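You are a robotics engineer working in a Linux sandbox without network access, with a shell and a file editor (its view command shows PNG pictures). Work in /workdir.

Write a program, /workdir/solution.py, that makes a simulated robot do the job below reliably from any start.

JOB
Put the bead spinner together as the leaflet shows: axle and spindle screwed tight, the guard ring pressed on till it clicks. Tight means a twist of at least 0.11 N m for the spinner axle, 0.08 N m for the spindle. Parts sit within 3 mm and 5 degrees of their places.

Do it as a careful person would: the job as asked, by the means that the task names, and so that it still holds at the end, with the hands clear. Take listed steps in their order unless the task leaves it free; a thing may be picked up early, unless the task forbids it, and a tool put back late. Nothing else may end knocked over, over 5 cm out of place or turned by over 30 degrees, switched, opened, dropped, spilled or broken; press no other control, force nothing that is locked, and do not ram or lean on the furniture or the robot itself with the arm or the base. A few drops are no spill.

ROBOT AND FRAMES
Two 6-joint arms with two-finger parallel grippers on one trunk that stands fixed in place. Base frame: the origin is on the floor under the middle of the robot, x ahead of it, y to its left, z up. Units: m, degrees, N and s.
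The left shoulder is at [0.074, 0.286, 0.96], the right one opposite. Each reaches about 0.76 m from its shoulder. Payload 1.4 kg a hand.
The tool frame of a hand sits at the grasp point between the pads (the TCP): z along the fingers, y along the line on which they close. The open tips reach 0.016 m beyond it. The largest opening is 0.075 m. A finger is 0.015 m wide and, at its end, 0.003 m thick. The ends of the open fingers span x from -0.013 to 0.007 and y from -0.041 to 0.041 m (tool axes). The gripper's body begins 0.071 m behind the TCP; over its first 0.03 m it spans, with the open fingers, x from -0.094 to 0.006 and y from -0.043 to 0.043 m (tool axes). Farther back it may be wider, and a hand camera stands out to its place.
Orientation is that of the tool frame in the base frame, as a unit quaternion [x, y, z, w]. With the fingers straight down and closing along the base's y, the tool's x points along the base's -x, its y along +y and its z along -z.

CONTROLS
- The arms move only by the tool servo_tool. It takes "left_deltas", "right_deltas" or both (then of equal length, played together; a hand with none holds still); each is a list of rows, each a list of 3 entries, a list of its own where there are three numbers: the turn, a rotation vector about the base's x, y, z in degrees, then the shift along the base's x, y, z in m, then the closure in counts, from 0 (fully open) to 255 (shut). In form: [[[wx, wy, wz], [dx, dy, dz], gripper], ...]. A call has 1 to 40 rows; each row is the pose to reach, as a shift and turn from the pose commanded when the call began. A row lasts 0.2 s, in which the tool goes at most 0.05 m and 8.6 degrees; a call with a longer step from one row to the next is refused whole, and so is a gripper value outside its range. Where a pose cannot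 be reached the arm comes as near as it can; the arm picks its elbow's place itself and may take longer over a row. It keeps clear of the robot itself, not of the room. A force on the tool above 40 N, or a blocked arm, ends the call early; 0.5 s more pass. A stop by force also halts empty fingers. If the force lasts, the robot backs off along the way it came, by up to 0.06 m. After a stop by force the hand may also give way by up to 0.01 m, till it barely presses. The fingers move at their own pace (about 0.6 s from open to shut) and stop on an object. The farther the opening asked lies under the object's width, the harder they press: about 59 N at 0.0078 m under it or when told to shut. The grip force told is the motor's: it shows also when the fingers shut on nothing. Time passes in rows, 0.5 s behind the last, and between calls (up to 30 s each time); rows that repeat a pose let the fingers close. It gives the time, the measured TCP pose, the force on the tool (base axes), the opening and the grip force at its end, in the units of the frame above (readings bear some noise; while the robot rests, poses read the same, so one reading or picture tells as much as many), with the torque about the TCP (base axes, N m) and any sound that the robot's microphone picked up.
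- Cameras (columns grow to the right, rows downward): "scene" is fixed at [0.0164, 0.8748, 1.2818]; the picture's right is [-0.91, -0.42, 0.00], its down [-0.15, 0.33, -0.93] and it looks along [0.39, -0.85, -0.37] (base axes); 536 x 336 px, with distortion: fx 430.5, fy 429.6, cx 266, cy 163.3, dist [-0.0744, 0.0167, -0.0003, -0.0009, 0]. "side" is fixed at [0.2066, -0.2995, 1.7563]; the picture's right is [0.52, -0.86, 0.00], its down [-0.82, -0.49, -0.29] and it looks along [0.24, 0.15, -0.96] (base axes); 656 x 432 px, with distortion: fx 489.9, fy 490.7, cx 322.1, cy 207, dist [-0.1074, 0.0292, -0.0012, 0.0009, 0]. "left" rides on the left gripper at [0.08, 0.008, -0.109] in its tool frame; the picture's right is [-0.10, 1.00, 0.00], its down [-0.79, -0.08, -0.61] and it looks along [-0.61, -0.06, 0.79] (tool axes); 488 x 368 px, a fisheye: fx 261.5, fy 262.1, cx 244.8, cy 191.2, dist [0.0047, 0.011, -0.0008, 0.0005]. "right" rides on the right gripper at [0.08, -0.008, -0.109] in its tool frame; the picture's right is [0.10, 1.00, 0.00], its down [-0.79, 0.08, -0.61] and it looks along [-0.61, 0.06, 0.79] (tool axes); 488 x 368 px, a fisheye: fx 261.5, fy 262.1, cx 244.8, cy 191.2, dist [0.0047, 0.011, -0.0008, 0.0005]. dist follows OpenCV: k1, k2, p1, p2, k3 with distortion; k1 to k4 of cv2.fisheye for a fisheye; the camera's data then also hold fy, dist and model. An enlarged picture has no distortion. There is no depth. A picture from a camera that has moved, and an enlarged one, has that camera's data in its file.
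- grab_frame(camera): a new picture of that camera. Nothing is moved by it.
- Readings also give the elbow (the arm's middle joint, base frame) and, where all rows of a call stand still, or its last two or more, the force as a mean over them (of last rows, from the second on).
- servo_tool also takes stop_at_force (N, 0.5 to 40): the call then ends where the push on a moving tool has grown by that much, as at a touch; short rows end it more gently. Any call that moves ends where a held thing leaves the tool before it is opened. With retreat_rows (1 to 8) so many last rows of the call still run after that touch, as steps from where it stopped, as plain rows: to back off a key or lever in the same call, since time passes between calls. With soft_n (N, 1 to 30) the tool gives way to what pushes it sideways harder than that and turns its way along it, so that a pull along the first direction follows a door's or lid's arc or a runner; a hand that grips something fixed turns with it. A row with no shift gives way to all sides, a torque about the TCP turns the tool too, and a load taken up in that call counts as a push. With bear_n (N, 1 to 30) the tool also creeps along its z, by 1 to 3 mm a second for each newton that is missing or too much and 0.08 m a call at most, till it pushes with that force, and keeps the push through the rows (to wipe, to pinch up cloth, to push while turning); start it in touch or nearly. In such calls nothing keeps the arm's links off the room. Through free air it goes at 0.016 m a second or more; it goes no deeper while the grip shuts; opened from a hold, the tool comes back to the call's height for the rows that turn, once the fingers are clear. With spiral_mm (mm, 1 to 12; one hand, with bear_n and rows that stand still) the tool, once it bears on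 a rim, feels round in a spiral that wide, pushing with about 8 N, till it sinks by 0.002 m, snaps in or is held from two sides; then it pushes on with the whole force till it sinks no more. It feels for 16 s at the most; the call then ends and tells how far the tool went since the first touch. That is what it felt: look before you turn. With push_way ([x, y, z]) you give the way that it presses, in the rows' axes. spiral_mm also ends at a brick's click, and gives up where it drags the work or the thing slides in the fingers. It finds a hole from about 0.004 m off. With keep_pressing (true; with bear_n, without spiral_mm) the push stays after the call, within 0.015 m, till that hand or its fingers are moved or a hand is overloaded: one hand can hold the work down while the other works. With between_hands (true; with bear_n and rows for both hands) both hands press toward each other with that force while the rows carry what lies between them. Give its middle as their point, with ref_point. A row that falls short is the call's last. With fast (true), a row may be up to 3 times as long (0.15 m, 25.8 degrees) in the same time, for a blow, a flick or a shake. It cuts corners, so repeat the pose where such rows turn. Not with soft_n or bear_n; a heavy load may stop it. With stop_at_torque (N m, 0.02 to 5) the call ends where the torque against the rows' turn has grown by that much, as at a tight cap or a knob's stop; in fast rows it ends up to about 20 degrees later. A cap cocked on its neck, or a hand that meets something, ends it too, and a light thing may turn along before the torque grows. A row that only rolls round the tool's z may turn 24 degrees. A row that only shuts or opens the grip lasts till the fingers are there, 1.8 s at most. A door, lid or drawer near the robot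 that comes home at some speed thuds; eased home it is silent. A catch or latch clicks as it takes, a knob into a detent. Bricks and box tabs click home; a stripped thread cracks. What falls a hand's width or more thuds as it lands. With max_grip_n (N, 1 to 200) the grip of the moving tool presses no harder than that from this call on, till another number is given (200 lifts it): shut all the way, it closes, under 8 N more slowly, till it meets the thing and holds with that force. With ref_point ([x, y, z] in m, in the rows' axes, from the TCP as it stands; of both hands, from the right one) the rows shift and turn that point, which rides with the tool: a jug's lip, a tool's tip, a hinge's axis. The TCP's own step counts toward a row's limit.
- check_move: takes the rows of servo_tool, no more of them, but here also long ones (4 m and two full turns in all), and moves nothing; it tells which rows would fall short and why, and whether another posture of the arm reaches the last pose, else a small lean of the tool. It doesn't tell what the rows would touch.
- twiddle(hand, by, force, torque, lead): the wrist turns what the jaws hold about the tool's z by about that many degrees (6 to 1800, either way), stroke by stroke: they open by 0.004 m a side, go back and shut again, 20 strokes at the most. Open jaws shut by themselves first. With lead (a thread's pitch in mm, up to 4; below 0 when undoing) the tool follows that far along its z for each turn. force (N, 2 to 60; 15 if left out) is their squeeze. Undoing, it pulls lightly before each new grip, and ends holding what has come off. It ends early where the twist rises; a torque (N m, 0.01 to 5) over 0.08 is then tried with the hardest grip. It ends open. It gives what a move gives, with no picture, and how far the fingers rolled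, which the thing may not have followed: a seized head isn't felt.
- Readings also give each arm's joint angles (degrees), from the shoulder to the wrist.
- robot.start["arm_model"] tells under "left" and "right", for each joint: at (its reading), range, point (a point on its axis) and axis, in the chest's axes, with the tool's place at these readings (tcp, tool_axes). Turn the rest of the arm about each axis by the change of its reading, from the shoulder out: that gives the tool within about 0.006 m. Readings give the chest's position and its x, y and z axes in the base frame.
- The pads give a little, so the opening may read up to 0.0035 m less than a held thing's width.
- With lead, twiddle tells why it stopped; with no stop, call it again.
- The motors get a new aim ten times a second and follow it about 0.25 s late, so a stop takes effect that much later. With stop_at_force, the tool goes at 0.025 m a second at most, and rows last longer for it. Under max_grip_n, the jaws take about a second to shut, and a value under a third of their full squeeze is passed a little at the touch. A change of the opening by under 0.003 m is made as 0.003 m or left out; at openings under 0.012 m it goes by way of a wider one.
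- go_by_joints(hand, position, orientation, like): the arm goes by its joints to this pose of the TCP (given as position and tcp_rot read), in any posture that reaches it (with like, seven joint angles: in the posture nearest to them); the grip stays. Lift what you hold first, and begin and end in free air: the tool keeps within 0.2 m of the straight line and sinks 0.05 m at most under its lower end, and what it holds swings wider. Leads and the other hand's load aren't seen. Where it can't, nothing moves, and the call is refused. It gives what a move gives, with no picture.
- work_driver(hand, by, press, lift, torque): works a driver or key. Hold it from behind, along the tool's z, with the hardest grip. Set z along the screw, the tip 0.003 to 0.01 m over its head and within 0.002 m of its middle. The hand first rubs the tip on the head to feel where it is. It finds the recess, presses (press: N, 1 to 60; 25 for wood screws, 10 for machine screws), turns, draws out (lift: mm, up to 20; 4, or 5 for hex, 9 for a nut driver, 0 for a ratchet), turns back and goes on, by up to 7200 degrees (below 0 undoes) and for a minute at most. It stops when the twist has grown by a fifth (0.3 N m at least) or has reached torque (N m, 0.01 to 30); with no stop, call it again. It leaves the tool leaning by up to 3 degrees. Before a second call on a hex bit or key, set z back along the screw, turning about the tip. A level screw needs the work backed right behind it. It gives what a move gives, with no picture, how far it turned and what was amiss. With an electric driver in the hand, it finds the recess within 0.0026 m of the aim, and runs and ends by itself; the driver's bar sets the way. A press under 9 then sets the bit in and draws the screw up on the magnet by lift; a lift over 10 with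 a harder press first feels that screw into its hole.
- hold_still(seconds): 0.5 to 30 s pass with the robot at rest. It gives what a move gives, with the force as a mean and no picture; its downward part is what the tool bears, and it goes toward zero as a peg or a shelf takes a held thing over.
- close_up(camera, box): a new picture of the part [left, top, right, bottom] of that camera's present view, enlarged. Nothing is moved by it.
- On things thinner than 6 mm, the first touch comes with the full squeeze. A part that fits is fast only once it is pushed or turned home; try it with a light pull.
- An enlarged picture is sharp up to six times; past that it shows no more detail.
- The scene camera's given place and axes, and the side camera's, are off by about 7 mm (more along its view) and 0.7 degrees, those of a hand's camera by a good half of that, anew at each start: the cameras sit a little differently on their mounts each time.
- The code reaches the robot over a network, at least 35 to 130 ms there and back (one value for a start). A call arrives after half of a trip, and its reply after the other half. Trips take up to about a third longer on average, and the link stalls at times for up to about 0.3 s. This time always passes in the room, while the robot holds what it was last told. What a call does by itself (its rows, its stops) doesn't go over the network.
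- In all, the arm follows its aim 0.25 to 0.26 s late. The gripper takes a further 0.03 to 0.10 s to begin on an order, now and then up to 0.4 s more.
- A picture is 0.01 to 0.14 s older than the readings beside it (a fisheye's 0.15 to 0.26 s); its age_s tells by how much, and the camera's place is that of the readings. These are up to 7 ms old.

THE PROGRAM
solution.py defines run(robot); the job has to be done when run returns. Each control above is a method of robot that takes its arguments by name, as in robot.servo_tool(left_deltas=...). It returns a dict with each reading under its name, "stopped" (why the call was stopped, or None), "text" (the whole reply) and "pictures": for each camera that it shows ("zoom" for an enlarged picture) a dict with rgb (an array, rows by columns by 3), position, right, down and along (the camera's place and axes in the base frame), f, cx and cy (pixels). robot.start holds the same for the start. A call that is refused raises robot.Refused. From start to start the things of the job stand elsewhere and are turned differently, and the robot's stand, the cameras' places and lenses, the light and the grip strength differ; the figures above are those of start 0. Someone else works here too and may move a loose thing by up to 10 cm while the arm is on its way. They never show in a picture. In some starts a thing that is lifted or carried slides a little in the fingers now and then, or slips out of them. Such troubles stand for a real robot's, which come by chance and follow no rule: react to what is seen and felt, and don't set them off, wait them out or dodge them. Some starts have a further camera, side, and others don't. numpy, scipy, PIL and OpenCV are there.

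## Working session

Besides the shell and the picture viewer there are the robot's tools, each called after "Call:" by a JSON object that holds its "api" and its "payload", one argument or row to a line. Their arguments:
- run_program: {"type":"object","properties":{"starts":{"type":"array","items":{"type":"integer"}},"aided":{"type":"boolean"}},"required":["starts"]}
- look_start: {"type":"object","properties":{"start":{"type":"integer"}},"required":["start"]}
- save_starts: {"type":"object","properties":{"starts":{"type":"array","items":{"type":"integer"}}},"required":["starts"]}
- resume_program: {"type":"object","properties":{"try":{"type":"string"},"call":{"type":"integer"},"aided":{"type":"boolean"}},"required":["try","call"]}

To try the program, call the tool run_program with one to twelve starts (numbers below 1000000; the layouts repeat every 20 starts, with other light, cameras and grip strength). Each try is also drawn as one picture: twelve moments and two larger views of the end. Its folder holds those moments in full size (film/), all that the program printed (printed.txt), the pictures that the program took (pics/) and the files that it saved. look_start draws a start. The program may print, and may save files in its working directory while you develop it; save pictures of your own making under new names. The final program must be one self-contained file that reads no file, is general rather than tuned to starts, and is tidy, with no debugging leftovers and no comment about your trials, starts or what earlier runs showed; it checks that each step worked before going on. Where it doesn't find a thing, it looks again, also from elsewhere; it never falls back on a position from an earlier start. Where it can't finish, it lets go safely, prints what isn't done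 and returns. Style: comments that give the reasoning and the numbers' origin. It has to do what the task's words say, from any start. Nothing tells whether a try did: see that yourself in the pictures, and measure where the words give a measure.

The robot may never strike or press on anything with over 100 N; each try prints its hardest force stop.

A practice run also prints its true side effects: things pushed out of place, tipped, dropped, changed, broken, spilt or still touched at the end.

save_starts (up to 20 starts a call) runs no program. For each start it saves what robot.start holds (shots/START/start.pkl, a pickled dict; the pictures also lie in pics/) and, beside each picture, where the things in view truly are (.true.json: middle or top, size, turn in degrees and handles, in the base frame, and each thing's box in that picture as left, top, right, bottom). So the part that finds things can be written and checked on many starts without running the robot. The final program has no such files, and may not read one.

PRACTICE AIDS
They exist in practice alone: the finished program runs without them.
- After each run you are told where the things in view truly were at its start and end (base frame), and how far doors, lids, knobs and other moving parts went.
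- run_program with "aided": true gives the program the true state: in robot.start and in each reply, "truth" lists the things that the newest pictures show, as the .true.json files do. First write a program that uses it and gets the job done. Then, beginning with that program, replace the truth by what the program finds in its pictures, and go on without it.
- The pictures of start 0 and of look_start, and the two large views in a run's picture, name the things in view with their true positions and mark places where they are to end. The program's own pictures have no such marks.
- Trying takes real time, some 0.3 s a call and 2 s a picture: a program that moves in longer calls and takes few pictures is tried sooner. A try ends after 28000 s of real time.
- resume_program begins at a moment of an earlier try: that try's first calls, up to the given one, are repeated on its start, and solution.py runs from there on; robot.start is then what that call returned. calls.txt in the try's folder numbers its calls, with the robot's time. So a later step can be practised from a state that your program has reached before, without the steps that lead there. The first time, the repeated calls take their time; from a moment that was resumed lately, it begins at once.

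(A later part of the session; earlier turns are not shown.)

```bash
cd /workdir && cat src/a_geometry.py src/b_vision.py
```

```text
import functools
import itertools

import cv2
import numpy as np
from scipy.ndimage import distance_transform_edt
from scipy.spatial import cKDTree
from scipy.spatial.transform import Rotation

MM = 0.001
TABLE = 0.74                      # height of the table top
X, Y, Z = np.eye(3)


class Trouble(Exception):
    """A step could not be done or did not pass its check."""


# ---------------------------------------------------------------- poses

def unit(v):
    return v / (np.linalg.norm(v, axis=-1, keepdims=True) + 1e-12)


def ramp(x, low, high):
    return np.clip((x - low) / (high - low), 0, 1)


def wrap(degrees):
    return (degrees + 180) % 360 - 180


def rot(axis, degrees):
    x, y, z = unit(np.asarray(axis, float))
    k = np.array([[0, -z, y], [z, 0, -x], [-y, x, 0]])
    a = np.radians(degrees)
    return np.eye(3) + np.sin(a) * k + (1 - np.cos(a)) * k @ k


def rot_by(vector):
    """The turn of a rotation vector in degrees."""
    return rot(vector, np.linalg.norm(vector))


def turn_of(r):
    """The rotation vector, in degrees, of a turn."""
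    return Rotation.from_matrix(r).as_rotvec(degrees=True)


def swing(a, b):
    """The least turn that takes direction a to direction b."""
    axis = np.cross(a, b)
    return rot(axis + 1e-9 * X, np.degrees(np.arctan2(np.linalg.norm(axis), np.dot(a, b))))


def angle(a, b):
    return np.degrees(np.arccos(np.clip(unit(a) @ unit(b), -1, 1)))


def bearing_of(v):
    return np.degrees(np.arctan2(v[1], v[0]))


def pose(p=(0, 0, 0), r=np.eye(3)):
    t = np.eye(4)
    t[:3, :3], t[:3, 3] = r, p
    return t


def inv(t):
    return pose(-t[:3, :3].T @ t[:3, 3], t[:3, :3].T)


def carry(t, points):
    return np.asarray(points) @ t[:3, :3].T + t[:3, 3]


def shifted(t, by):
    return pose(t[:3, 3] + by, t[:3, :3])


def raised(t, height):
    return shifted(t, height * Z)


def turned(t, r, about):
    return pose(about + r @ (t[:3, 3] - about), r @ t[:3, :3])


def difference(a, b):
    """Shift (m) and turn (degrees) from pose a to pose b."""
    return np.r_[b[:3, 3] - a[:3, 3], turn_of(b[:3, :3] @ a[:3, :3].T)]


def moved(t, d):
    return pose(t[:3, 3] + d[:3], rot_by(d[3:]) @ t[:3, :3])


def leaning(heading, lean):
    """Tool axes with the closing line level. The fingers lean from straight down toward the
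    heading; the camera is behind them and gets lower as the lean grows."""
    return rot(Z, heading) @ rot(Y, -lean) @ np.diag([-1.0, 1.0, -1.0])


# ---------------------------------------------------------------- the arms

# Link lengths and joint ranges as robot.start["arm_model"] gives them, without its fixed joint.
ARM_BASE = {"left": np.array([0.06, 0.3, 0.96]), "right": np.array([0.06, -0.3, 0.96])}
ARM_SIGN = {"left": -1, "right": 1}
SHOULDER, UPPER_ARM, FOREARM, WRIST_LINK = 0.02, 0.264, np.array([0.245, 0, 0.06]), 0.074
WRIST_TO_TCP = np.array([0.044, 0, 0.1663])
# The elbow's own range begins at 2; near there the arm is straight and cannot be steered.
JOINT_RANGE = np.array([[-148, 173], [-88, 118], [20, 175], [-88, 88], [2, 178], [-118, 118]])


def joints_for(side, t):
    """Joint angles for a tool pose, or None where it is beyond the arm's length."""
    s, r = ARM_SIGN[side], t[:3, :3]
    wrist = t[:3, 3] - r @ WRIST_TO_TCP - ARM_BASE[side]
    yaw = bearing_of(wrist)
    r = rot(Z, -yaw) @ r
    across = np.degrees(np.arcsin(np.clip(r[1, 2], -1, 1)))
    pitch = np.arctan2(-r[0, 2], -r[2, 2])
    roll = bearing_of((rot(Y, np.degrees(pitch)) @ rot(X, across) @ leaning(0, 0)).T @ r[:, 0])
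    out = np.hypot(*wrist[:2]) - SHOULDER + WRIST_LINK * np.sin(pitch)
    up = wrist[2] + WRIST_LINK * np.cos(pitch)
    span, fore = np.hypot(out, up), np.linalg.norm(FOREARM)
    if not 0.1 < span < UPPER_ARM + fore:
        return None
    shoulder = np.degrees(np.arctan2(out, up) - np.arccos(
        (UPPER_ARM ** 2 + span ** 2 - fore ** 2) / (2 * UPPER_ARM * span)))
    elbow = np.degrees(np.arctan2(FOREARM[2], FOREARM[0]) + np.arccos(
        (span ** 2 - UPPER_ARM ** 2 - fore ** 2) / (2 * UPPER_ARM * fore)))
    return np.array([s * yaw, shoulder, elbow, np.degrees(pitch) + 180 - shoulder - elbow,
                     90 - s * across, s * roll])


def chain(side, q):
    """The tool pose at these joint angles, and the places of elbow and the two wrist joints."""
    s = ARM_SIGN[side]
    yaw, pitch = rot(Z, s * q[0]), rot(Y, q[1] + q[2] + q[3] - 180)
    links = np.cumsum([SHOULDER * X + rot(Y, q[1]) @ (UPPER_ARM * Z),
                       rot(Y, q[1] + q[2] - 90) @ FOREARM, pitch @ (-WRIST_LINK * Z)], axis=0)
    links = links @ yaw.T + ARM_BASE[side]
    r = yaw @ pitch @ rot(X, s * (90 - q[4])) @ leaning(0, 0) @ rot(Z, s * q[5])
    return pose(links[2] + r @ WRIST_TO_TCP, r), links


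def joint_room(side, t):
    """Degrees left to the nearest joint limit at a tool pose; below 0 it is out of reach."""
    q = joints_for(side, t)
    return -90.0 if q is None else min((q - JOINT_RANGE[:, 0]).min(), (JOINT_RANGE[:, 1] - q).min())


# The finger plate in the tool frame: one edge is straight along z, the other sweeps back
# toward the gripper's body. Its back thickens from the thin end to the root.
TIP, FINGER_EDGE = 0.016, 0.007
FINGER_Z = np.array([-0.062, -0.048, -0.040, -0.022, TIP])
FINGER_SWEEP = np.array([-0.097, -0.097, -0.065, -0.040, -0.006])
FINGER_BACK = np.array([0.030, 0.024, 0.020, 0.011, 0.003])
WIDEST = 0.075
PAD = np.array([0, 0, 0.01])                  # where the pads mostly touch
CORNER = np.array([0.007, 0, 0.0153])         # the lowest point of leaning fingers


def in_gripper(p, opening, margin):
    """Whether points (tool frame) lie in the fingers or the body, grown by the margin."""
    x, y, z = p[..., 0], np.abs(p[..., 1]) - opening / 2, p[..., 2]
    finger = ((z < TIP + margin) & (x < FINGER_EDGE + margin) & (y > -margin)
              & (x > np.interp(z - margin, FINGER_Z, FINGER_SWEEP))
              & (y < np.interp(z, FINGER_Z, FINGER_BACK) + margin))
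    return np.where(z > FINGER_Z[0], finger, (x < FINGER_EDGE + margin) & (y < 0.04))


# ---------------------------------------------------------------- pictures

# Colours are told by log(red / green) and log(blue / green), counted from the table's green.
# That takes out shade, exposure and each camera's cast. Given: the middle and the spread.
COLOURS = {"table": (0.0, 0.0, 0.08, 0.10), "grey": (0.24, 0.10, 0.11, 0.14),
           "dark wood": (0.57, -0.10, 0.18, 0.20), "pale wood": (0.50, -0.27, 0.13, 0.19),
           "brass": (0.50, -1.10, 0.22, 0.45), "red": (1.35, 0.05, 0.35, 0.25),
           "purple": (0.70, 0.85, 0.25, 0.35), "teal": (-1.15, -0.03, 0.50, 0.22)}


def likeness(features, colour):
    a, b, spread_a, spread_b = COLOURS[colour]
    d = ((features[..., 0] - a) / spread_a) ** 2 + ((features[..., 1] - b) / spread_b) ** 2
    return 1 / (1 + (d / 2.5) ** 2)


def chroma(rgb):
    """The two colour ratios and, weighted low because shadows change it, the brightness."""
    log = np.log(rgb + 4)
    return np.dstack([log[..., 0] - log[..., 1], log[..., 2] - log[..., 1], 0.25 * log.mean(2)])


def table_tint(rgb):
    c = chroma(cv2.GaussianBlur(rgb.astype(np.float32), (0, 0), 1))
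    green = (c[..., 0] < -0.06) & (c[..., 0] > -0.5) & (rgb[..., 1] > 50)
    return np.float32([*np.median(c[green][:, :2], axis=0), 0])


def sample(image, uv, border=cv2.BORDER_REPLICATE):
    """Values at pixel places of shape (rows, columns, 2)."""
    return cv2.remap(image, uv.astype(np.float32), None, cv2.INTER_LINEAR, borderMode=border)


def camera_pose(picture):
    axes = np.c_[picture["right"], picture["down"], picture["along"]]
    return pose(picture["position"], Rotation.from_matrix(axes).as_matrix())


def to_pixels(lens, p):
    """Pixels of points in the camera's frame, for a fisheye picture or an enlarged one."""
    if lens.get("model") == "fisheye":
        r = np.hypot(p[..., 0], p[..., 1]) + 1e-12
        t = np.arctan2(r, p[..., 2])
        scale = t * np.polyval([*lens["dist"][::-1], 1], t * t) / r
    else:
        scale = 1 / np.maximum(p[..., 2], 1e-3)
    return (p[..., :2] * (scale[..., None] * [lens["f"], lens.get("fy", lens["f"])])
            + [lens["cx"], lens["cy"]])


class View:
    """A hand camera's picture, with where camera and fingers were."""

    def __init__(self, picture, tint, tool, mount, opening):
        self.lens, self.tool, self.mount, self.opening = picture, tool, mount, opening
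        self.rgb = cv2.GaussianBlur(picture["rgb"].astype(np.float32), (0, 0), 0.7)
        self.tint, self.features = tint, chroma(self.rgb) - tint
        self.size = np.array(self.rgb.shape[1::-1])

    @property
    def camera(self):
        return self.tool @ self.mount

    def pixels(self, points):
        return to_pixels(self.lens, carry(inv(self.camera), points))

    def pixel_size(self, point):
        return np.linalg.norm(point - self.camera[:3, 3]) / self.lens["f"]

    def without(self, things):
        """A mask of the picture that is 0 where these things, as (shape, pose), are."""
        mask = np.ones(self.rgb.shape[:2], np.uint8)
        for shape, place in things:
            hull = cv2.convexHull(np.int32(self.pixels(carry(place, shape.surface(5 * MM)[0]))))
            cv2.fillConvexPoly(mask, hull, 0)
        return cv2.erode(mask, np.ones((9, 9)))

    def shows(self, points, margin=1 * MM):
        """Whether points are in the picture and not behind the hand's own fingers."""
        uv = self.pixels(points)
        inside = ((uv > 3) & (uv < self.size - 4)).all(-1)
        if self.opening is None:
            return inside
        eye = self.mount[:3, 3]
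        rays = carry(inv(self.tool), points) - eye
        length = np.linalg.norm(rays, axis=-1, keepdims=True)
        steps = np.minimum(np.arange(0.08, 0.2, 2 * MM), length - 2 * margin)
        walk = eye + unit(rays)[:, None] * steps[..., None]
        return inside & ~in_gripper(walk, self.opening, margin).any(1)


# ---------------------------------------------------------------- shapes and their outlines

def circle(centre, radius, step):
    """Points of a level circle, the way along it and the way outward."""
    a = np.linspace(0, 2 * np.pi, max(12, int(2 * np.pi * radius / step)), endpoint=False)
    out = np.c_[np.cos(a), np.sin(a), 0 * a]
    return centre + radius * out, np.cross(Z, out), out


def line(a, b, out, step):
    n = max(1, round(np.linalg.norm(b - a) / step))
    s = (np.arange(n)[:, None] + 0.5) / n
    return a + s * (b - a), np.tile(unit(b - a), (n, 1)), np.tile(out, (n, 1))


def box(low, high, step):
    """Points all over the faces of a box."""
    p = np.stack(np.meshgrid(*(np.linspace(a, b, int((b - a) / step) + 2) for a, b in zip(low, high))), -1)
    return p[(np.isclose(p, low) | np.isclose(p, high)).any(-1)]


def joined(pieces):
    """One list of points, ways along, ways out and colours from such pieces."""
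    return (*(np.vstack([piece[k] for piece in pieces]) for k in range(3)),
            np.concatenate([[piece[3]] * len(piece[0]) for piece in pieces]))


class Lathe:
    """A turned part. Its section is a list of (radius, height, colour of the face that follows)
    in mm, running anticlockwise."""

    def __init__(self, section):
        self.section = np.array([row[:2] for row in section]) * MM
        self.colours = [row[2] for row in section]
        self.radius, self.height = self.section.max(0)
        self.middle = self.height / 2 * Z
        self.size = np.hypot(2 * self.radius, self.height)
        self.solid = np.zeros((1100, 600), np.uint8)     # the section in cells of 0.1 mm
        cv2.fillPoly(self.solid, [np.int32(np.round(self.section * 1e4)) + [0, 1]], 1)

    @functools.cache
    def surface(self, step):
        """Points all over the part, and their colours."""
        rings = [(*circle(z * Z, r, step), colour)
                 for a, b, colour in zip(self.section, np.roll(self.section, -1, 0), self.colours)
                 for r, z in np.linspace(a, b, int(np.hypot(*(b - a)) / step) + 1, endpoint=False)]
        return joined(rings)[::3]

    def holds(self, p):
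        r = np.clip(np.hypot(p[..., 0], p[..., 1]) * 1e4 + 0.5, 0, 599).astype(int)
        return self.solid[np.clip(p[..., 2] * 1e4 + 1.5, 0, 1099).astype(int), r] > 0

    def hides(self, points, eye):
        """Whether the part lies between these points and the eye."""
        way = unit(eye - points)
        first = np.maximum(((self.middle - points) * way).sum(1) - self.size / 2, 0)
        steps = first[:, None] + np.arange(0, self.size, 0.7 * MM)
        return self.holds(points[:, None] + way[:, None] * steps[..., None]).any(1)

    def outline(self, eye, step):
        """The edges at which the part hides what is behind it, seen from the eye."""
        ends = np.roll(self.section, -1, axis=0)
        normals = unit((ends - self.section)[:, ::-1] * [1, -1])
        reach, side = np.hypot(*eye[:2]), np.arctan2(eye[1], eye[0])
        pieces = []
        for i, ((r, z), (r2, z2), (nr, nz)) in enumerate(zip(self.section, ends, normals)):
            if r > 0 and np.cross(np.r_[normals[i - 1], 0], [nr, nz, 0])[2] > 0.01:
                p, along, out = circle(z * Z, r, step)
                before, after = (n[0] * out + n[1] * Z for n in normals[[i - 1, i]])
                facing = [((eye - p) * n).sum(1) > 0 for n in (before, after)]
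                for k in (0, 1):
                    edge = facing[k] & ~facing[1 - k]
                    pieces.append((p[edge], along[edge], unit(before + after)[edge],
                                   self.colours[i - 1 + k]))
            elif self.colours[i] != self.colours[i - 1] and min(nz, normals[i - 1, 1]) > 0.99:
                pieces.append((*circle(z * Z, r, step), self.colours[i]))
            grazing = nr * r - nz * (eye[2] - z)
            if nr > 0 and abs(grazing) < nr * reach:
                for a in side + np.array([-1, 1]) * np.arccos(grazing / (nr * reach)):
                    out = np.array([np.cos(a), np.sin(a), 0])
                    pieces.append((*line(r * out + z * Z, r2 * out + z2 * Z, nr * out + nz * Z,
                                         step), self.colours[i]))
        p, along, out, colours = joined([piece for piece in pieces if len(piece[0])])
        seen = ~self.hides(p + 0.3 * MM * out + 0.5 * MM * unit(eye - p), eye)
        return p[seen], along[seen], out[seen], colours[seen]


class Stack:
    """Turned parts on one axis, given as (part, height of its lower end)."""

    def __init__(self, members):
        self.members = members
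        self.height = max(shape.height + z for shape, z in members)
        self.middle = self.height / 2 * Z
        self.size = np.hypot(2 * max(shape.radius for shape, _ in members), self.height)

    def hides(self, points, eye):
        return np.any([shape.hides(points - z * Z, eye - z * Z) for shape, z in self.members], axis=0)

    def outline(self, eye, step):
        p, along, out, colours = (np.concatenate(column) for column in zip(*(
            (p + z * Z, *rest) for shape, z in self.members
            for p, *rest in [shape.outline(eye - z * Z, step)])))
        seen = ~self.hides(p + 0.3 * MM * out + 0.5 * MM * unit(eye - p), eye)
        return p[seen], along[seen], out[seen], colours[seen]


class Block:
    """A board that stands on z = 0. Marks are circles (x, radius, colour) on its top's middle
    line; one without a colour is a hole."""

    def __init__(self, size, colour, marks=()):
        self.half, self.colour, self.marks = np.array(size) * MM / 2, colour, marks
        self.height, self.middle = 2 * self.half[2], self.half[2] * Z
        self.size = 2 * np.linalg.norm(self.half)

    @functools.cache
    def surface(self, step):
        p = box(self.middle - self.half, self.middle + self.half, step)
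        colours = np.full(len(p), self.colour)
        for x, r, colour in self.marks:
            colours[np.linalg.norm(p - [x * MM, 0, self.height], axis=1) < r * MM] = colour or self.colour
        return p, colours

    def hides(self, points, eye):
        ends = (self.middle + [-self.half, self.half] - points[:, None]) / (eye - points + 1e-12)[:, None]
        return np.maximum(ends.min(1).max(1), 0) < ends.max(1).min(1)

    def outline(self, eye, step):
        pieces = []
        for a, way in itertools.product((0, 1), (-1, 1)):
            out, run = way * np.eye(3)[a], self.half * np.eye(3)[1 - a]
            low = out * self.half
            # A side in shadow hides its lower edge, so the upper one counts too; where the side
            # shows so narrow that the two could be mistaken for each other, neither does.
            shown = self.height * np.sin(np.arctan2((eye - low) @ out, eye[2])) / step
            if not 0.3 < shown < 1:
                top = low + self.height * Z
                pieces.append((*line(top - run, top + run, out + Z, step), self.colour))
            if shown >= 1:
                pieces.append((*line(low - run, low + run, out - Z, step), self.colour))
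        for x, r, colour in self.marks:
            p, along, out = circle(np.array([x * MM, 0, self.height]), r * MM, step / 2)
            pieces.append((p, along, out, colour) if colour else (p, along, -out, self.colour))
        return joined(pieces)


# ---------------------------------------------------------------- fitting a shape to a picture

class Fit:
    """The pose at which a shape's outline lies on the edges of a picture.

    It begins at a guess whose spread (m and degrees, as a covariance) tells how far off it may
    be. Support is the share of the outline that met an edge; surprise is how far from the guess
    it ends, in spreads."""

    def __init__(self, view, shape, guess, spread, covers=()):
        self.view, self.shape, self.guess, self.covers = view, shape, guess, covers
        self.pose, self.support, self.count = guess, 0.0, 0
        self.prior, self.information = np.linalg.inv(spread), np.zeros((6, 6))
        pixel = view.pixel_size(carry(guess, shape.middle))
        self.step = max(4 * pixel, shape.size / 70)
        shift, turn = np.sqrt(np.diag(spread)).reshape(2, 3).max(1)
        reach = np.clip(2.5 * shift / pixel, 6, 120)
        span = np.clip(max(reach / 2, np.radians(turn) * shape.size / pixel), 6, 30)
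        if reach > 12:
            self.slide(reach, pixel)
        for span in (span, span, max(5, span / 2)):
            self.search(int(span))
        for span in (4, 3, 3):
            self.refine(span)
        off = difference(guess, self.pose)
        self.surprise = np.sqrt(off @ self.prior @ off)

    def outline(self):
        """The visible outline: points, their pixels, outward normals there, and colours."""
        eye, r = self.view.camera[:3, 3], self.pose[:3, :3]
        p, along, out, colours = self.shape.outline(carry(inv(self.pose), eye), self.step)
        p = carry(self.pose, p)
        seen = self.view.shows(p)
        for shape, place in self.covers:
            seen &= ~shape.hides(carry(inv(place), p), carry(inv(place), eye))
        p, along, out = p[seen], along[seen] @ r.T, out[seen] @ r.T
        uv = self.view.pixels(p)
        normal = unit(self.view.pixels(p + 1e-5 * along) - uv)[:, ::-1] * [1, -1]
        normal *= np.sign(((self.view.pixels(p + 1e-5 * out) - uv) * normal).sum(1))[:, None]
        return p, uv, normal, colours[seen]

    def slopes(self, p, uv, normal):
        """How far each outline point moves outward, in pixels, as the pose changes."""
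        slope = np.stack([((self.view.pixels(p + 1e-5 * e) - uv) * normal).sum(1) * 1e5
                          for e in np.eye(3)], 1)
        return np.c_[slope, np.cross(p - self.pose[:3, 3], slope) * np.pi / 180]

    def contrast(self, uv, normal, colours, gap):
        """How well places look like an edge with the part's colour inside and another outside."""
        inner = sample(self.view.features, uv - gap * normal[:, None])
        outer = sample(self.view.features, uv + gap * normal[:, None])
        strength = np.linalg.norm(inner - outer, axis=2)
        strength /= np.hypot(strength, 0.25)
        for colour in set(colours):
            rows = colours == colour
            strength[rows] *= likeness(inner[rows], colour) * (1 - 0.5 * likeness(outer[rows], colour))
        return strength

    def slide(self, reach, pixel):
        """Try the outline all over the part of the picture where it may be."""
        p, uv, normal, colours = self.outline()
        if len(p) < 8:
            return
        pitch = max(1.5, reach / 20)
        line_of = np.arange(-reach, reach + 0.1, pitch)
        shifts = np.stack(np.meshgrid(line_of, line_of), -1).reshape(-1, 2)
        score = self.contrast(uv[:, None] + shifts, normal, colours, pitch + 1)
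        score = score.mean(0) * (1 - 0.2 * (shifts ** 2).sum(1) / reach ** 2)
        # The likeliest change of the pose that brings about the best shift in the picture.
        middle = p.mean(0)
        slope = self.slopes(np.array([middle] * 2), self.view.pixels(middle), np.eye(2))
        self.pose = moved(self.pose, np.linalg.solve(self.prior + slope.T @ slope,
                                                     slope.T @ shifts[score.argmax()]))

    def search(self, span):
        """Draw many small sets of edges near the outline, and keep the pose of the set that
        the rest of the outline agrees with best."""
        p, uv, normal, colours = self.outline()
        if len(p) < 8:
            return
        s = np.arange(-span, span + 1.0)
        profile = self.contrast(uv[:, None] + normal[:, None] * s[:, None], normal, colours, 2)
        peaks = profile * (profile >= cv2.dilate(profile, np.ones((1, 5))))
        chance = peaks.ravel().astype(float) ** 3 + 1e-12
        point, offset = np.divmod(np.random.default_rng(0).choice(
            chance.size, (600, 7), p=chance / chance.sum()), len(s))
        slope, off = self.slopes(p, uv, normal), difference(self.guess, self.pose)
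        rows = slope[point].transpose(0, 2, 1)
        steps = np.linalg.solve(rows @ slope[point] + self.prior,
                                rows @ s[offset][..., None] - (self.prior @ off)[:, None])[..., 0]
        steps[0] = 0
        near = np.pad(cv2.GaussianBlur(peaks, (7, 1), 1.3), ((0, 0), (1, 1))) / 0.31
        met = near[np.arange(len(p)), np.clip(np.round(steps @ slope.T) + span + 1, 0,
                                              len(s) + 1).astype(int)]
        doubt = (((steps + off) @ self.prior) * (steps + off)).sum(1)
        self.pose = moved(self.pose, steps[(met.mean(1) - 0.002 * doubt).argmax()])

    def edges(self, uv, normal, colours, span):
        """For each outline point, the distance along its normal to the best edge, if any."""
        s = np.arange(-span, span + 0.1, 0.5)
        strength = self.contrast(uv[:, None] + normal[:, None] * s[:, None], normal, colours, 2)
        best = (strength * (1 - 0.4 * (s / span) ** 2)).argmax(1)
        # Ratios of colours pull an edge toward its darker side, so it is placed by the plain values.
        s = s[best, None] + np.arange(-2.5, 2.6, 0.5)
        at = uv[:, None] + normal[:, None] * s[..., None]
        slope = ((sample(self.view.rgb, at + 0.75 * normal[:, None])
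                  - sample(self.view.rgb, at - 0.75 * normal[:, None])) ** 2).sum(2) ** 2 + 1e-9
        return (slope * s).sum(1) / slope.sum(1), strength[np.arange(len(uv)), best] > 0.12

    def refine(self, span):
        p, uv, normal, colours = self.outline()
        self.count, self.support = len(p), 0.0
        if len(p) < 8:
            return
        gap, found = self.edges(uv, normal, colours, span)
        slope = self.slopes(p, uv, normal)
        off, step = difference(self.guess, self.pose), np.zeros(6)
        for scale in (span, span / 2, span / 3, span / 4, span / 4):
            # Edges are good to half a pixel, and neighbours share their errors: the whole
            # outline counts as 60 measurements.
            weight = found / (1 + ((gap - slope @ step) / scale) ** 2) ** 2 * 240 / max(60, len(p))
            self.information = slope.T @ (weight[:, None] * slope)
            step = np.linalg.solve(self.information + self.prior,
                                   slope.T @ (weight * gap) - self.prior @ off)
        self.pose = moved(self.pose, step)
        self.support = np.mean(found & (np.abs(gap - slope @ step) < 1.3))


def spread(shift, turn, axes=np.eye(3), lever=np.zeros(3)):
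    """The covariance of a pose that is so far off (m, degrees) along and about these axes. The
    lever runs from the point that it turns about to its origin."""
    both = np.kron(np.eye(2), axes)
    both[:3, 3:] = np.cross(axes.T, lever).T * np.pi / 180
    return both @ np.diag(np.r_[np.broadcast_to(shift, 3), np.broadcast_to(turn, 3)] ** 2) @ both.T
```

```bash
cd /workdir && cat src/c_parts.py src/d_hands.py
```

```text
# ---------------------------------------------------------------- the parts

# Sizes in mm, as measured in enlarged pictures of the parts.
GREY, BRASS, DARK, PALE = "grey", "brass", "dark wood", "pale wood"
FOOT = Block((162, 116, 20.5), DARK, [(-23, 7.25, BRASS), (63, 6.5, None)])
INSERT, NEEDLE_HOLE = np.array([[-23, 0, 20.5], [63, 0, 20.5]]) * MM
RACK = Block((216, 44, 15), PALE)
PEG = Lathe([(0, 0, GREY), (4, 0, GREY), (4, 30, GREY), (0, 30, GREY)])
PEGS = np.array([-90, -48, -6]) * MM
# The polished shaft mirrors the table at its rim, so it looks a little thinner than it is.
AXLE = Lathe([(0, 0, GREY), (2.3, 0, GREY), (2.8, 0.6, GREY), (2.8, 9, BRASS), (11.6, 9, BRASS),
              (13, 10.2, BRASS), (13, 18.6, BRASS), (11.6, 19.8, BRASS), (5.8, 19.8, BRASS),
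              (5.8, 22, BRASS), (3.5, 22, GREY), (3.5, 52, GREY), (2.3, 54, GREY), (0, 54, GREY)])
SPINDLE = Lathe([(0, 0, DARK), (11.4, 0, DARK), (12, 0.6, DARK), (12, 18.5, DARK), (7, 29.8, DARK),
                 (5.9, 67.6, DARK), (3.8, 72, DARK), (0, 72, DARK)])
BEARING = Lathe([(4.2, 0, GREY), (10.4, 0, GREY), (11, 0.6, GREY), (11, 6.4, GREY), (10.4, 7, GREY),
                 (9.36, 7, "red"), (5.93, 7, GREY), (4.2, 7, GREY)])
SLEEVE = Lathe([(4.2, 0, GREY), (7, 0, GREY), (7, 16, GREY), (4.7, 16, GREY), (4.2, 15.5, GREY)])
BOWL = Lathe([(r, z, PALE) for r, z in ((0, 0), (34, 0), (44.8, 5.3), (48.7, 13.3), (50, 17), (50, 33.8),
                                        (49.2, 34.6), (46.6, 34.6), (45.8, 33.8), (45.8, 20), (30, 8),
                                        (17, 8), (17, 46.8), (15.3, 48.5))]
             + [(2.9, 48.5, GREY), (2.9, 58.4, GREY), (2.3, 59, GREY), (0, 59, GREY)])
RING = Lathe([(r, z, "teal") for r, z in ((50.5, 0), (53.5, 0), (53.5, 8.9), (52.2, 10.4), (39.5, 12),
                                          (39.5, 23.9), (35.9, 23.9), (35.9, 6.2), (50.5, 6.6))])
NEEDLE = Lathe([(r, z, "purple") for r, z in ((0, 0), (6, 0), (6, 44), (3.4, 50.5), (0, 50.5))])
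# The needle's wire rises from the handle and bends toward +x through three eighths of a circle.
STEM = np.arange(51, 91.5)[:, None] * Z * MM
HOOK = np.array([(11.2, 0, 91.4) - 11.2 * rot(Y, a) @ X for a in range(5, 136, 5)]) * MM


class Fingers:
    """The outline of both fingertips as their own camera sees it, in the tool frame."""

    # From the back of one finger over its end to the swept edge of its pad; y from the pad.
    CORNERS = np.array([(7, 13.05, -30), (7, 6.44, -14), (7, 3.99, 0), (7, 2.38, 9), (7, 1.16, 15.3),
                        (7, 0, 15.3), (-5.3, 0, 15.3), (-12.76, 0, 8), (-22.63, 0, -5),
                        (-30.63, 0, -18)]) * MM
    middle, size = np.zeros(3), 0.09

    def __init__(self, opening):
        self.opening = opening

    def outline(self, eye, step):
        pieces = []
        for side in (1, -1):
            corners = (self.CORNERS + self.opening / 2 * Y) * [1, side, 1]
            for a, b in zip(corners, corners[1:]):
                pieces.append((*line(a, b, side * unit(np.cross(b - a, eye - a)), step), GREY))
        return joined(pieces)


# ---------------------------------------------------------------- knowing where the hands are

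class Calibration:
    """A Kalman filter for what the joint readings lack, with the foot as its landmark.

    Each arm has six lasting joint offsets and six that come from play and change as the joint
    moves. The last three entries are the foot's x, y and yaw."""

    # Spreads in degrees. The tool is read much better in place than in direction, so the offsets
    # that tip it come with others that keep it where it is.
    LASTING = np.array([0.6, 0.5, 0.5, 0.9, 1.4, 2.5])
    TIPPING = np.array([-0.4, 1.25, -1.05, 1.45, 0, 0])
    PLAY = np.array([0.25, 0.2, 0.2, 0.3, 0.5, 0.8])
    FIRST = {"left": 0, "right": 12}

    def __init__(self):
        self.state = np.zeros(27)
        self.cov = np.diag(np.r_[self.LASTING, self.PLAY, self.LASTING, self.PLAY, 1, 1, 90] ** 2)
        for i in self.FIRST.values():
            self.cov[i:i + 6, i:i + 6] += np.outer(self.TIPPING, self.TIPPING)

    @property
    def foot(self):
        return pose([*self.state[24:26], TABLE], rot(Z, self.state[26]))

    def error(self, side, play=1):
        i = self.FIRST[side]
        return self.state[i:i + 6] + play * self.state[i + 6:i + 12]

    def joints_moved(self, side, travel):
        i = np.arange(6) + self.FIRST[side] + 6
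        keep = np.ones(27)
        keep[i] = np.exp(-travel / 3)
        self.state *= keep
        self.cov *= np.outer(keep, keep)
        self.cov[i, i] += self.PLAY ** 2 * (1 - keep[i] ** 2)

    def foot_may_have_moved(self, shift, turn):
        self.cov[24:, 24:] += np.diag([shift, shift, turn]) ** 2

    def foot_is_near(self, place):
        self.state[24:] = *place[:2, 3], bearing_of(place[:3, 0])
        self.cov[24:], self.cov[:, 24:] = 0, 0
        self.foot_may_have_moved(0.01, 4)

    def slopes(self, hand, place):
        """How a thing's place, as this hand sees it, hangs on the hand's joint errors."""
        slope, back = np.zeros((6, 27)), inv(hand.tool) @ place
        for j, i in enumerate(self.FIRST[hand.side] + np.arange(6)):
            nudged = chain(hand.side, hand.joints + 0.01 * np.eye(6)[j])[0]
            slope[:, i] = slope[:, i + 6] = -100 * difference(place, nudged @ back)
        return slope

    def foot_slopes(self, hand):
        slope = self.slopes(hand, self.foot)
        slope[[0, 1, 5], [24, 25, 26]] = 1
        return slope

    def foot_spread(self, hand):
        """How far from its expected pose this hand may find the foot, generously."""
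        slope = self.foot_slopes(hand)
        return 2 * slope @ self.cov @ slope.T + spread(1 * MM, 0.4)

    def observe(self, hand, fit):
        """Take in a fit of the foot, and move the fit along with the hand's new estimate."""
        before, slope = hand.tool, self.foot_slopes(hand)
        noise = np.linalg.inv(fit.information + fit.prior) + spread(0.2 * MM, 0.2)
        gap = difference(self.foot, fit.pose)
        if gap @ np.linalg.solve(slope @ self.cov @ slope.T + noise, gap) > 40:
            self.foot_may_have_moved(np.linalg.norm(gap[:2]), abs(gap[5]))
        gain = self.cov @ slope.T @ np.linalg.inv(slope @ self.cov @ slope.T + noise)
        self.state += gain @ gap
        self.cov -= gain @ slope @ self.cov
        fit.view.tool = hand.tool
        fit.pose = hand.tool @ inv(before) @ fit.pose


def eased(steps):
    """Shares of a way, one a row, that begin and end slowly with at most 1 / steps in a row."""
    n = max(1, int(np.ceil(1.3 * steps)))
    s = np.arange(1, n + 1) / n
    return s - 0.3 * np.sin(2 * np.pi * s) / (2 * np.pi)


def straight(start, end, step=0.02, turn_step=5.0):
    d = difference(start, end)
    steps = max(np.linalg.norm(d[:3]) / step, np.linalg.norm(d[3:]) / turn_step)
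    return [moved(start, s * d) for s in eased(steps)]


def arc(start, centre, degrees):
    """Poses of a turn about the upright through a point."""
    return [turned(start, rot(Z, s * degrees), centre) for s in eased(abs(degrees) / 8)]


def sweep(side, corners):
    """Poses on a way through these joint angles. Joints that turn evenly stay in their ranges."""
    way = [corners[0]] * 2
    for a, b in zip(corners, corners[1:]):
        probe = [chain(side, q)[0] for q in np.linspace(a, b, 7)]
        d = 6 * np.array([difference(*pair) for pair in zip(probe, probe[1:])]).reshape(-1, 2, 3)
        rows = (np.linalg.norm(d, axis=2).max(0) / [0.04, 7.5]).max()
        way += list(np.linspace(a, b, int(np.ceil(rows)) + 1)[1:])
    way += [corners[-1]] * 2
    return [chain(side, np.mean(way[i:i + 3], axis=0))[0] for i in range(len(way) - 2)]


def overhead(side, t, level):
    """Joint angles over a pose at this height, drawn back and tipped as far as the arm needs."""
    up, back = raised(t, max(0.0, level - t[2, 3])), unit((ARM_BASE[side] - t[:3, 3]) * [1, 1, 0])
    for pull in np.arange(0, 0.3, 0.005):
        q = joints_for(side, shifted(up, pull * back))
        if q is not None and q[2] > JOINT_RANGE[2, 0]:
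            return np.clip(q, *JOINT_RANGE.T)
    return joints_for(side, t)


# N m for a radian between a joint and its aim, measured by pressing on the table.
STIFFNESS = np.array([70, 70, 65, 9, 5.5, 4.5])


def lead(side, q, force, at):
    """How far the joints' aims must be ahead for a point of the tool to push with this force."""
    if np.linalg.norm(force) < 1e-6:
        return 0.0
    point = [carry(chain(side, q + d)[0], at) for d in np.r_[np.zeros((1, 6)), 0.01 * np.eye(6)]]
    return np.degrees((point[1:] - point[0]) @ force / np.radians(0.01) / STIFFNESS)


class Hand:
    """One arm with its gripper and camera. All poses are true ones, as far as they are known."""

    # A moving joint trails its aim by so many degrees.
    FRICTION = np.array([0.1, 0.38, 0.08, 0.18, 0.2, 0.15])

    def __init__(self, robot, side, calibration):
        self.robot, self.side, self.calibration = robot, side, calibration
        self.read, self.reply = None, robot.start
        self.take(robot.start)
        picture = robot.start["pictures"][side]
        self.given_mount = self.mount = inv(chain(side, self.read)[0]) @ camera_pose(picture)
        self.tint = table_tint(picture["rgb"])
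        self.mount_support = 0.0
        self.part, self.held = None, np.eye(4)         # what it carries, and its pose in the tool frame
        self.held_support = None                       # how well that pose was last seen
        self.closure = round(255 * max(0.0, 1 - self.opening / WIDEST))
        # A joint's aim is the angle wanted, plus its sag, its friction and the load it is to bear.
        self.aim, self.wanted, self.rows = self.read, self.read, []
        self.sag, self.slack, self.push = np.zeros(6), np.zeros(6), np.zeros(3)
        self.find_mount(picture)

    # -- readings

    def take(self, reply):
        self.reply, self.opening = reply, reply[self.side + "_gripper_width"]
        self.note(pose(reply[self.side + "_position"],
                       Rotation.from_quat(reply[self.side + "_tcp_rot"]).as_matrix()))

    def note(self, read_pose):
        read = joints_for(self.side, read_pose)
        if self.read is not None:
            self.calibration.joints_moved(self.side, np.maximum(abs(read - self.read) - 0.1, 0))
        self.read = read

    @property
    def joints(self):
        return self.read + self.calibration.error(self.side)

    @property
    def tool(self):
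        return chain(self.side, self.joints)[0]

    # -- the camera

    def find_mount(self, picture):
        """The fingers are in every picture; where they show tells how the camera really sits."""
        view = View(picture, self.tint, np.eye(4), self.given_mount, None)
        for depth in (0, -5 * MM, 5 * MM):
            fit = Fit(view, Fingers(self.opening), pose(depth * unit(-view.mount[:3, 3])),
                      spread(4 * MM, 0.3))
            if fit.support > self.mount_support:
                self.mount, self.mount_support = inv(fit.pose) @ self.given_mount, fit.support

    def picture(self, at=None, radius=0.0):
        """The whole view, or an enlarged one of what lies within the radius of a point."""
        if at is None:
            picture = self.robot.grab_frame(camera=self.side)["pictures"][self.side]
        else:
            lens = self.robot.start["pictures"][self.side]
            size = np.array(lens["rgb"].shape[1::-1])
            p = carry(inv(self.tool @ self.mount), at)
            half = np.clip(lens["f"] * radius / np.linalg.norm(p), 40, 150)
            middle = np.clip(to_pixels(lens, p), half, size - half)
            corners = [int(v) for v in (*(middle - half), *(middle + half))]
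            picture = self.robot.close_up(camera=self.side, box=corners)["pictures"]["zoom"]
        self.note(camera_pose(picture) @ inv(self.given_mount))
        return View(picture, self.tint, self.tool, self.mount, self.opening)

    # -- moving

    def queue(self, path, push=np.zeros(3), at=np.zeros(3)):
        """Add a row for each pose, in which that point of the tool pushes with that force."""
        change = push - self.push
        rising = int(np.ceil(np.linalg.norm(change) / 3))            # 3 N in a row
        error = self.calibration.error(self.side)
        way = [joints_for(self.side, t) for t in path + path[-1:] * (rising - len(path))]
        if any(q is None for q in way):
            raise Trouble(f"the {self.side} arm cannot reach there")
        for i, q in enumerate(way):
            travel, self.wanted = q - error - self.wanted, q - error
            trail = np.sign(travel) * self.FRICTION
            self.slack = trail + (self.slack - trail) * np.exp(-abs(travel) / 0.15)
            if i < rising:
                self.push = self.push + change / rising
            self.rows.append((self.wanted + self.sag + self.slack + lead(self.side, q, self.push, at),
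                              self.closure))

    def queue_grip(self, width):
        """Add a row that only opens or shuts; it lasts till the fingers are there."""
        aim = self.rows[-1][0] if self.rows else self.aim
        self.rows.append((aim, self.closure))
        self.closure = round(255 * (1 - width / WIDEST))
        self.rows.append((aim, self.closure))

    def play(self, **options):
        """Send the rows, within the limits of a row and of a call, and a last one to come to rest."""
        rows, self.rows = self.rows + self.rows[-1:], []
        poses, closures = [chain(self.side, self.aim)[0]], [None]
        for aim, closure in rows:
            last = poses[-1]
            d = difference(last, chain(self.side, aim)[0])
            n = int(max(np.linalg.norm(d[:3]) / 0.048, np.linalg.norm(d[3:]) / 8.4)) + 1
            poses += [moved(last, d * (i + 1) / n) for i in range(n)]
            closures += [closure] * n
        for first in range(0, len(poses) - 1, 40):
            deltas = [self.row(poses[first], poses[i], closures[i])
                      for i in range(first + 1, min(first + 41, len(poses)))]
            self.take(self.robot.servo_tool(**{self.side + "_deltas": deltas}, **options))
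            if self.reply["stopped"] or "out of reach" in self.reply["text"]:
                self.wanted, self.aim, self.sag, self.push = self.read, self.read, np.zeros(6), np.zeros(3)
                self.closure = deltas[0][2]
                raise Trouble(self.reply["stopped"] or f"the {self.side} arm fell short")
        self.aim = rows[-1][0]
        if "leant on" in self.reply["text"]:
            raise Trouble(f"the {self.side} arm touches something")

    @staticmethod
    def row(start, end, closure):
        d = difference(start, end)
        return [d[3:].tolist(), d[:3].tolist(), closure]

    def can_follow(self, path):
        """Whether the robot's own check finds these poses clear of its body and its other arm."""
        rows = [self.row(self.meant, t, self.closure) for t in path[::-1][::len(path) // 40 + 1][::-1]]
        return "fall short" not in self.robot.check_move(**{self.side + "_deltas": rows})["text"]

    @property
    def meant(self):
        """The pose that the tool was last sent to."""
        return chain(self.side, self.wanted + self.calibration.error(self.side))[0]

    def follow(self, path):
        """Go through poses in free air; what the tool then misses its pose by is put down to sag.
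        Part of a small miss is chance, and is not worth correcting."""
        self.queue(path)
        self.play()
        miss = self.wanted - self.read
        sag = self.sag + miss - 0.4 * np.clip(miss, -0.4, 0.4)
        # More than 2 degrees is no sag: after a stop, the robot's aim is not quite known.
        self.sag = np.clip(sag, -2, 2)
        self.aim = self.aim - (sag - self.sag)

    def press(self, path, force, at):
        """Go through poses while a point of the tool pushes down so hard."""
        self.queue(path, -force * Z, at)
        self.play()

    def lower(self, target, force, at):
        """Go down to a pose, and only there begin to push: in free air, a push moves the tool aside."""
        self.queue(straight(self.meant, target, 3 * MM))
        self.press([target], force, at)

    def go(self, target, step=0.02):
        self.follow(straight(self.meant, target, step))

    def settle(self, target, within=1.0 * MM, step=0.02):
        """Go to a pose and correct what the readings show to be left."""
        for _ in range(4):
            self.go(target, step)
            if np.linalg.norm(difference(self.tool, target)[:3] * [1, 1, 0.5]) < within:
                break

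    def open(self, width):
        """Take the load off where the tool has got to, and open."""
        self.queue([self.tool if self.push.any() else self.meant])
        self.queue_grip(width)
        self.play()

    def shut(self, squeeze):
        self.queue_grip(0)
        self.play(max_grip_n=squeeze)

    @property
    def is_holding(self):
        return self.closure == 255 and self.opening > 1.8 * MM       # shut on nothing, it reads 1 mm

    def holds(self, width):
        """Whether something this wide is gripped. The pads give, so the opening reads less."""
        return self.is_holding and width - 4 * MM < self.opening < width + 2 * MM

    def twist(self, readings):
        """The torque against a clockwise turn, friction included, as a mean of several readings."""
        replies = [self.reply] + [self.robot.hold_still(seconds=0.5) for _ in range(readings - 1)]
        return np.mean([reply[self.side + "_wrist_torque"][2] for reply in replies])
```

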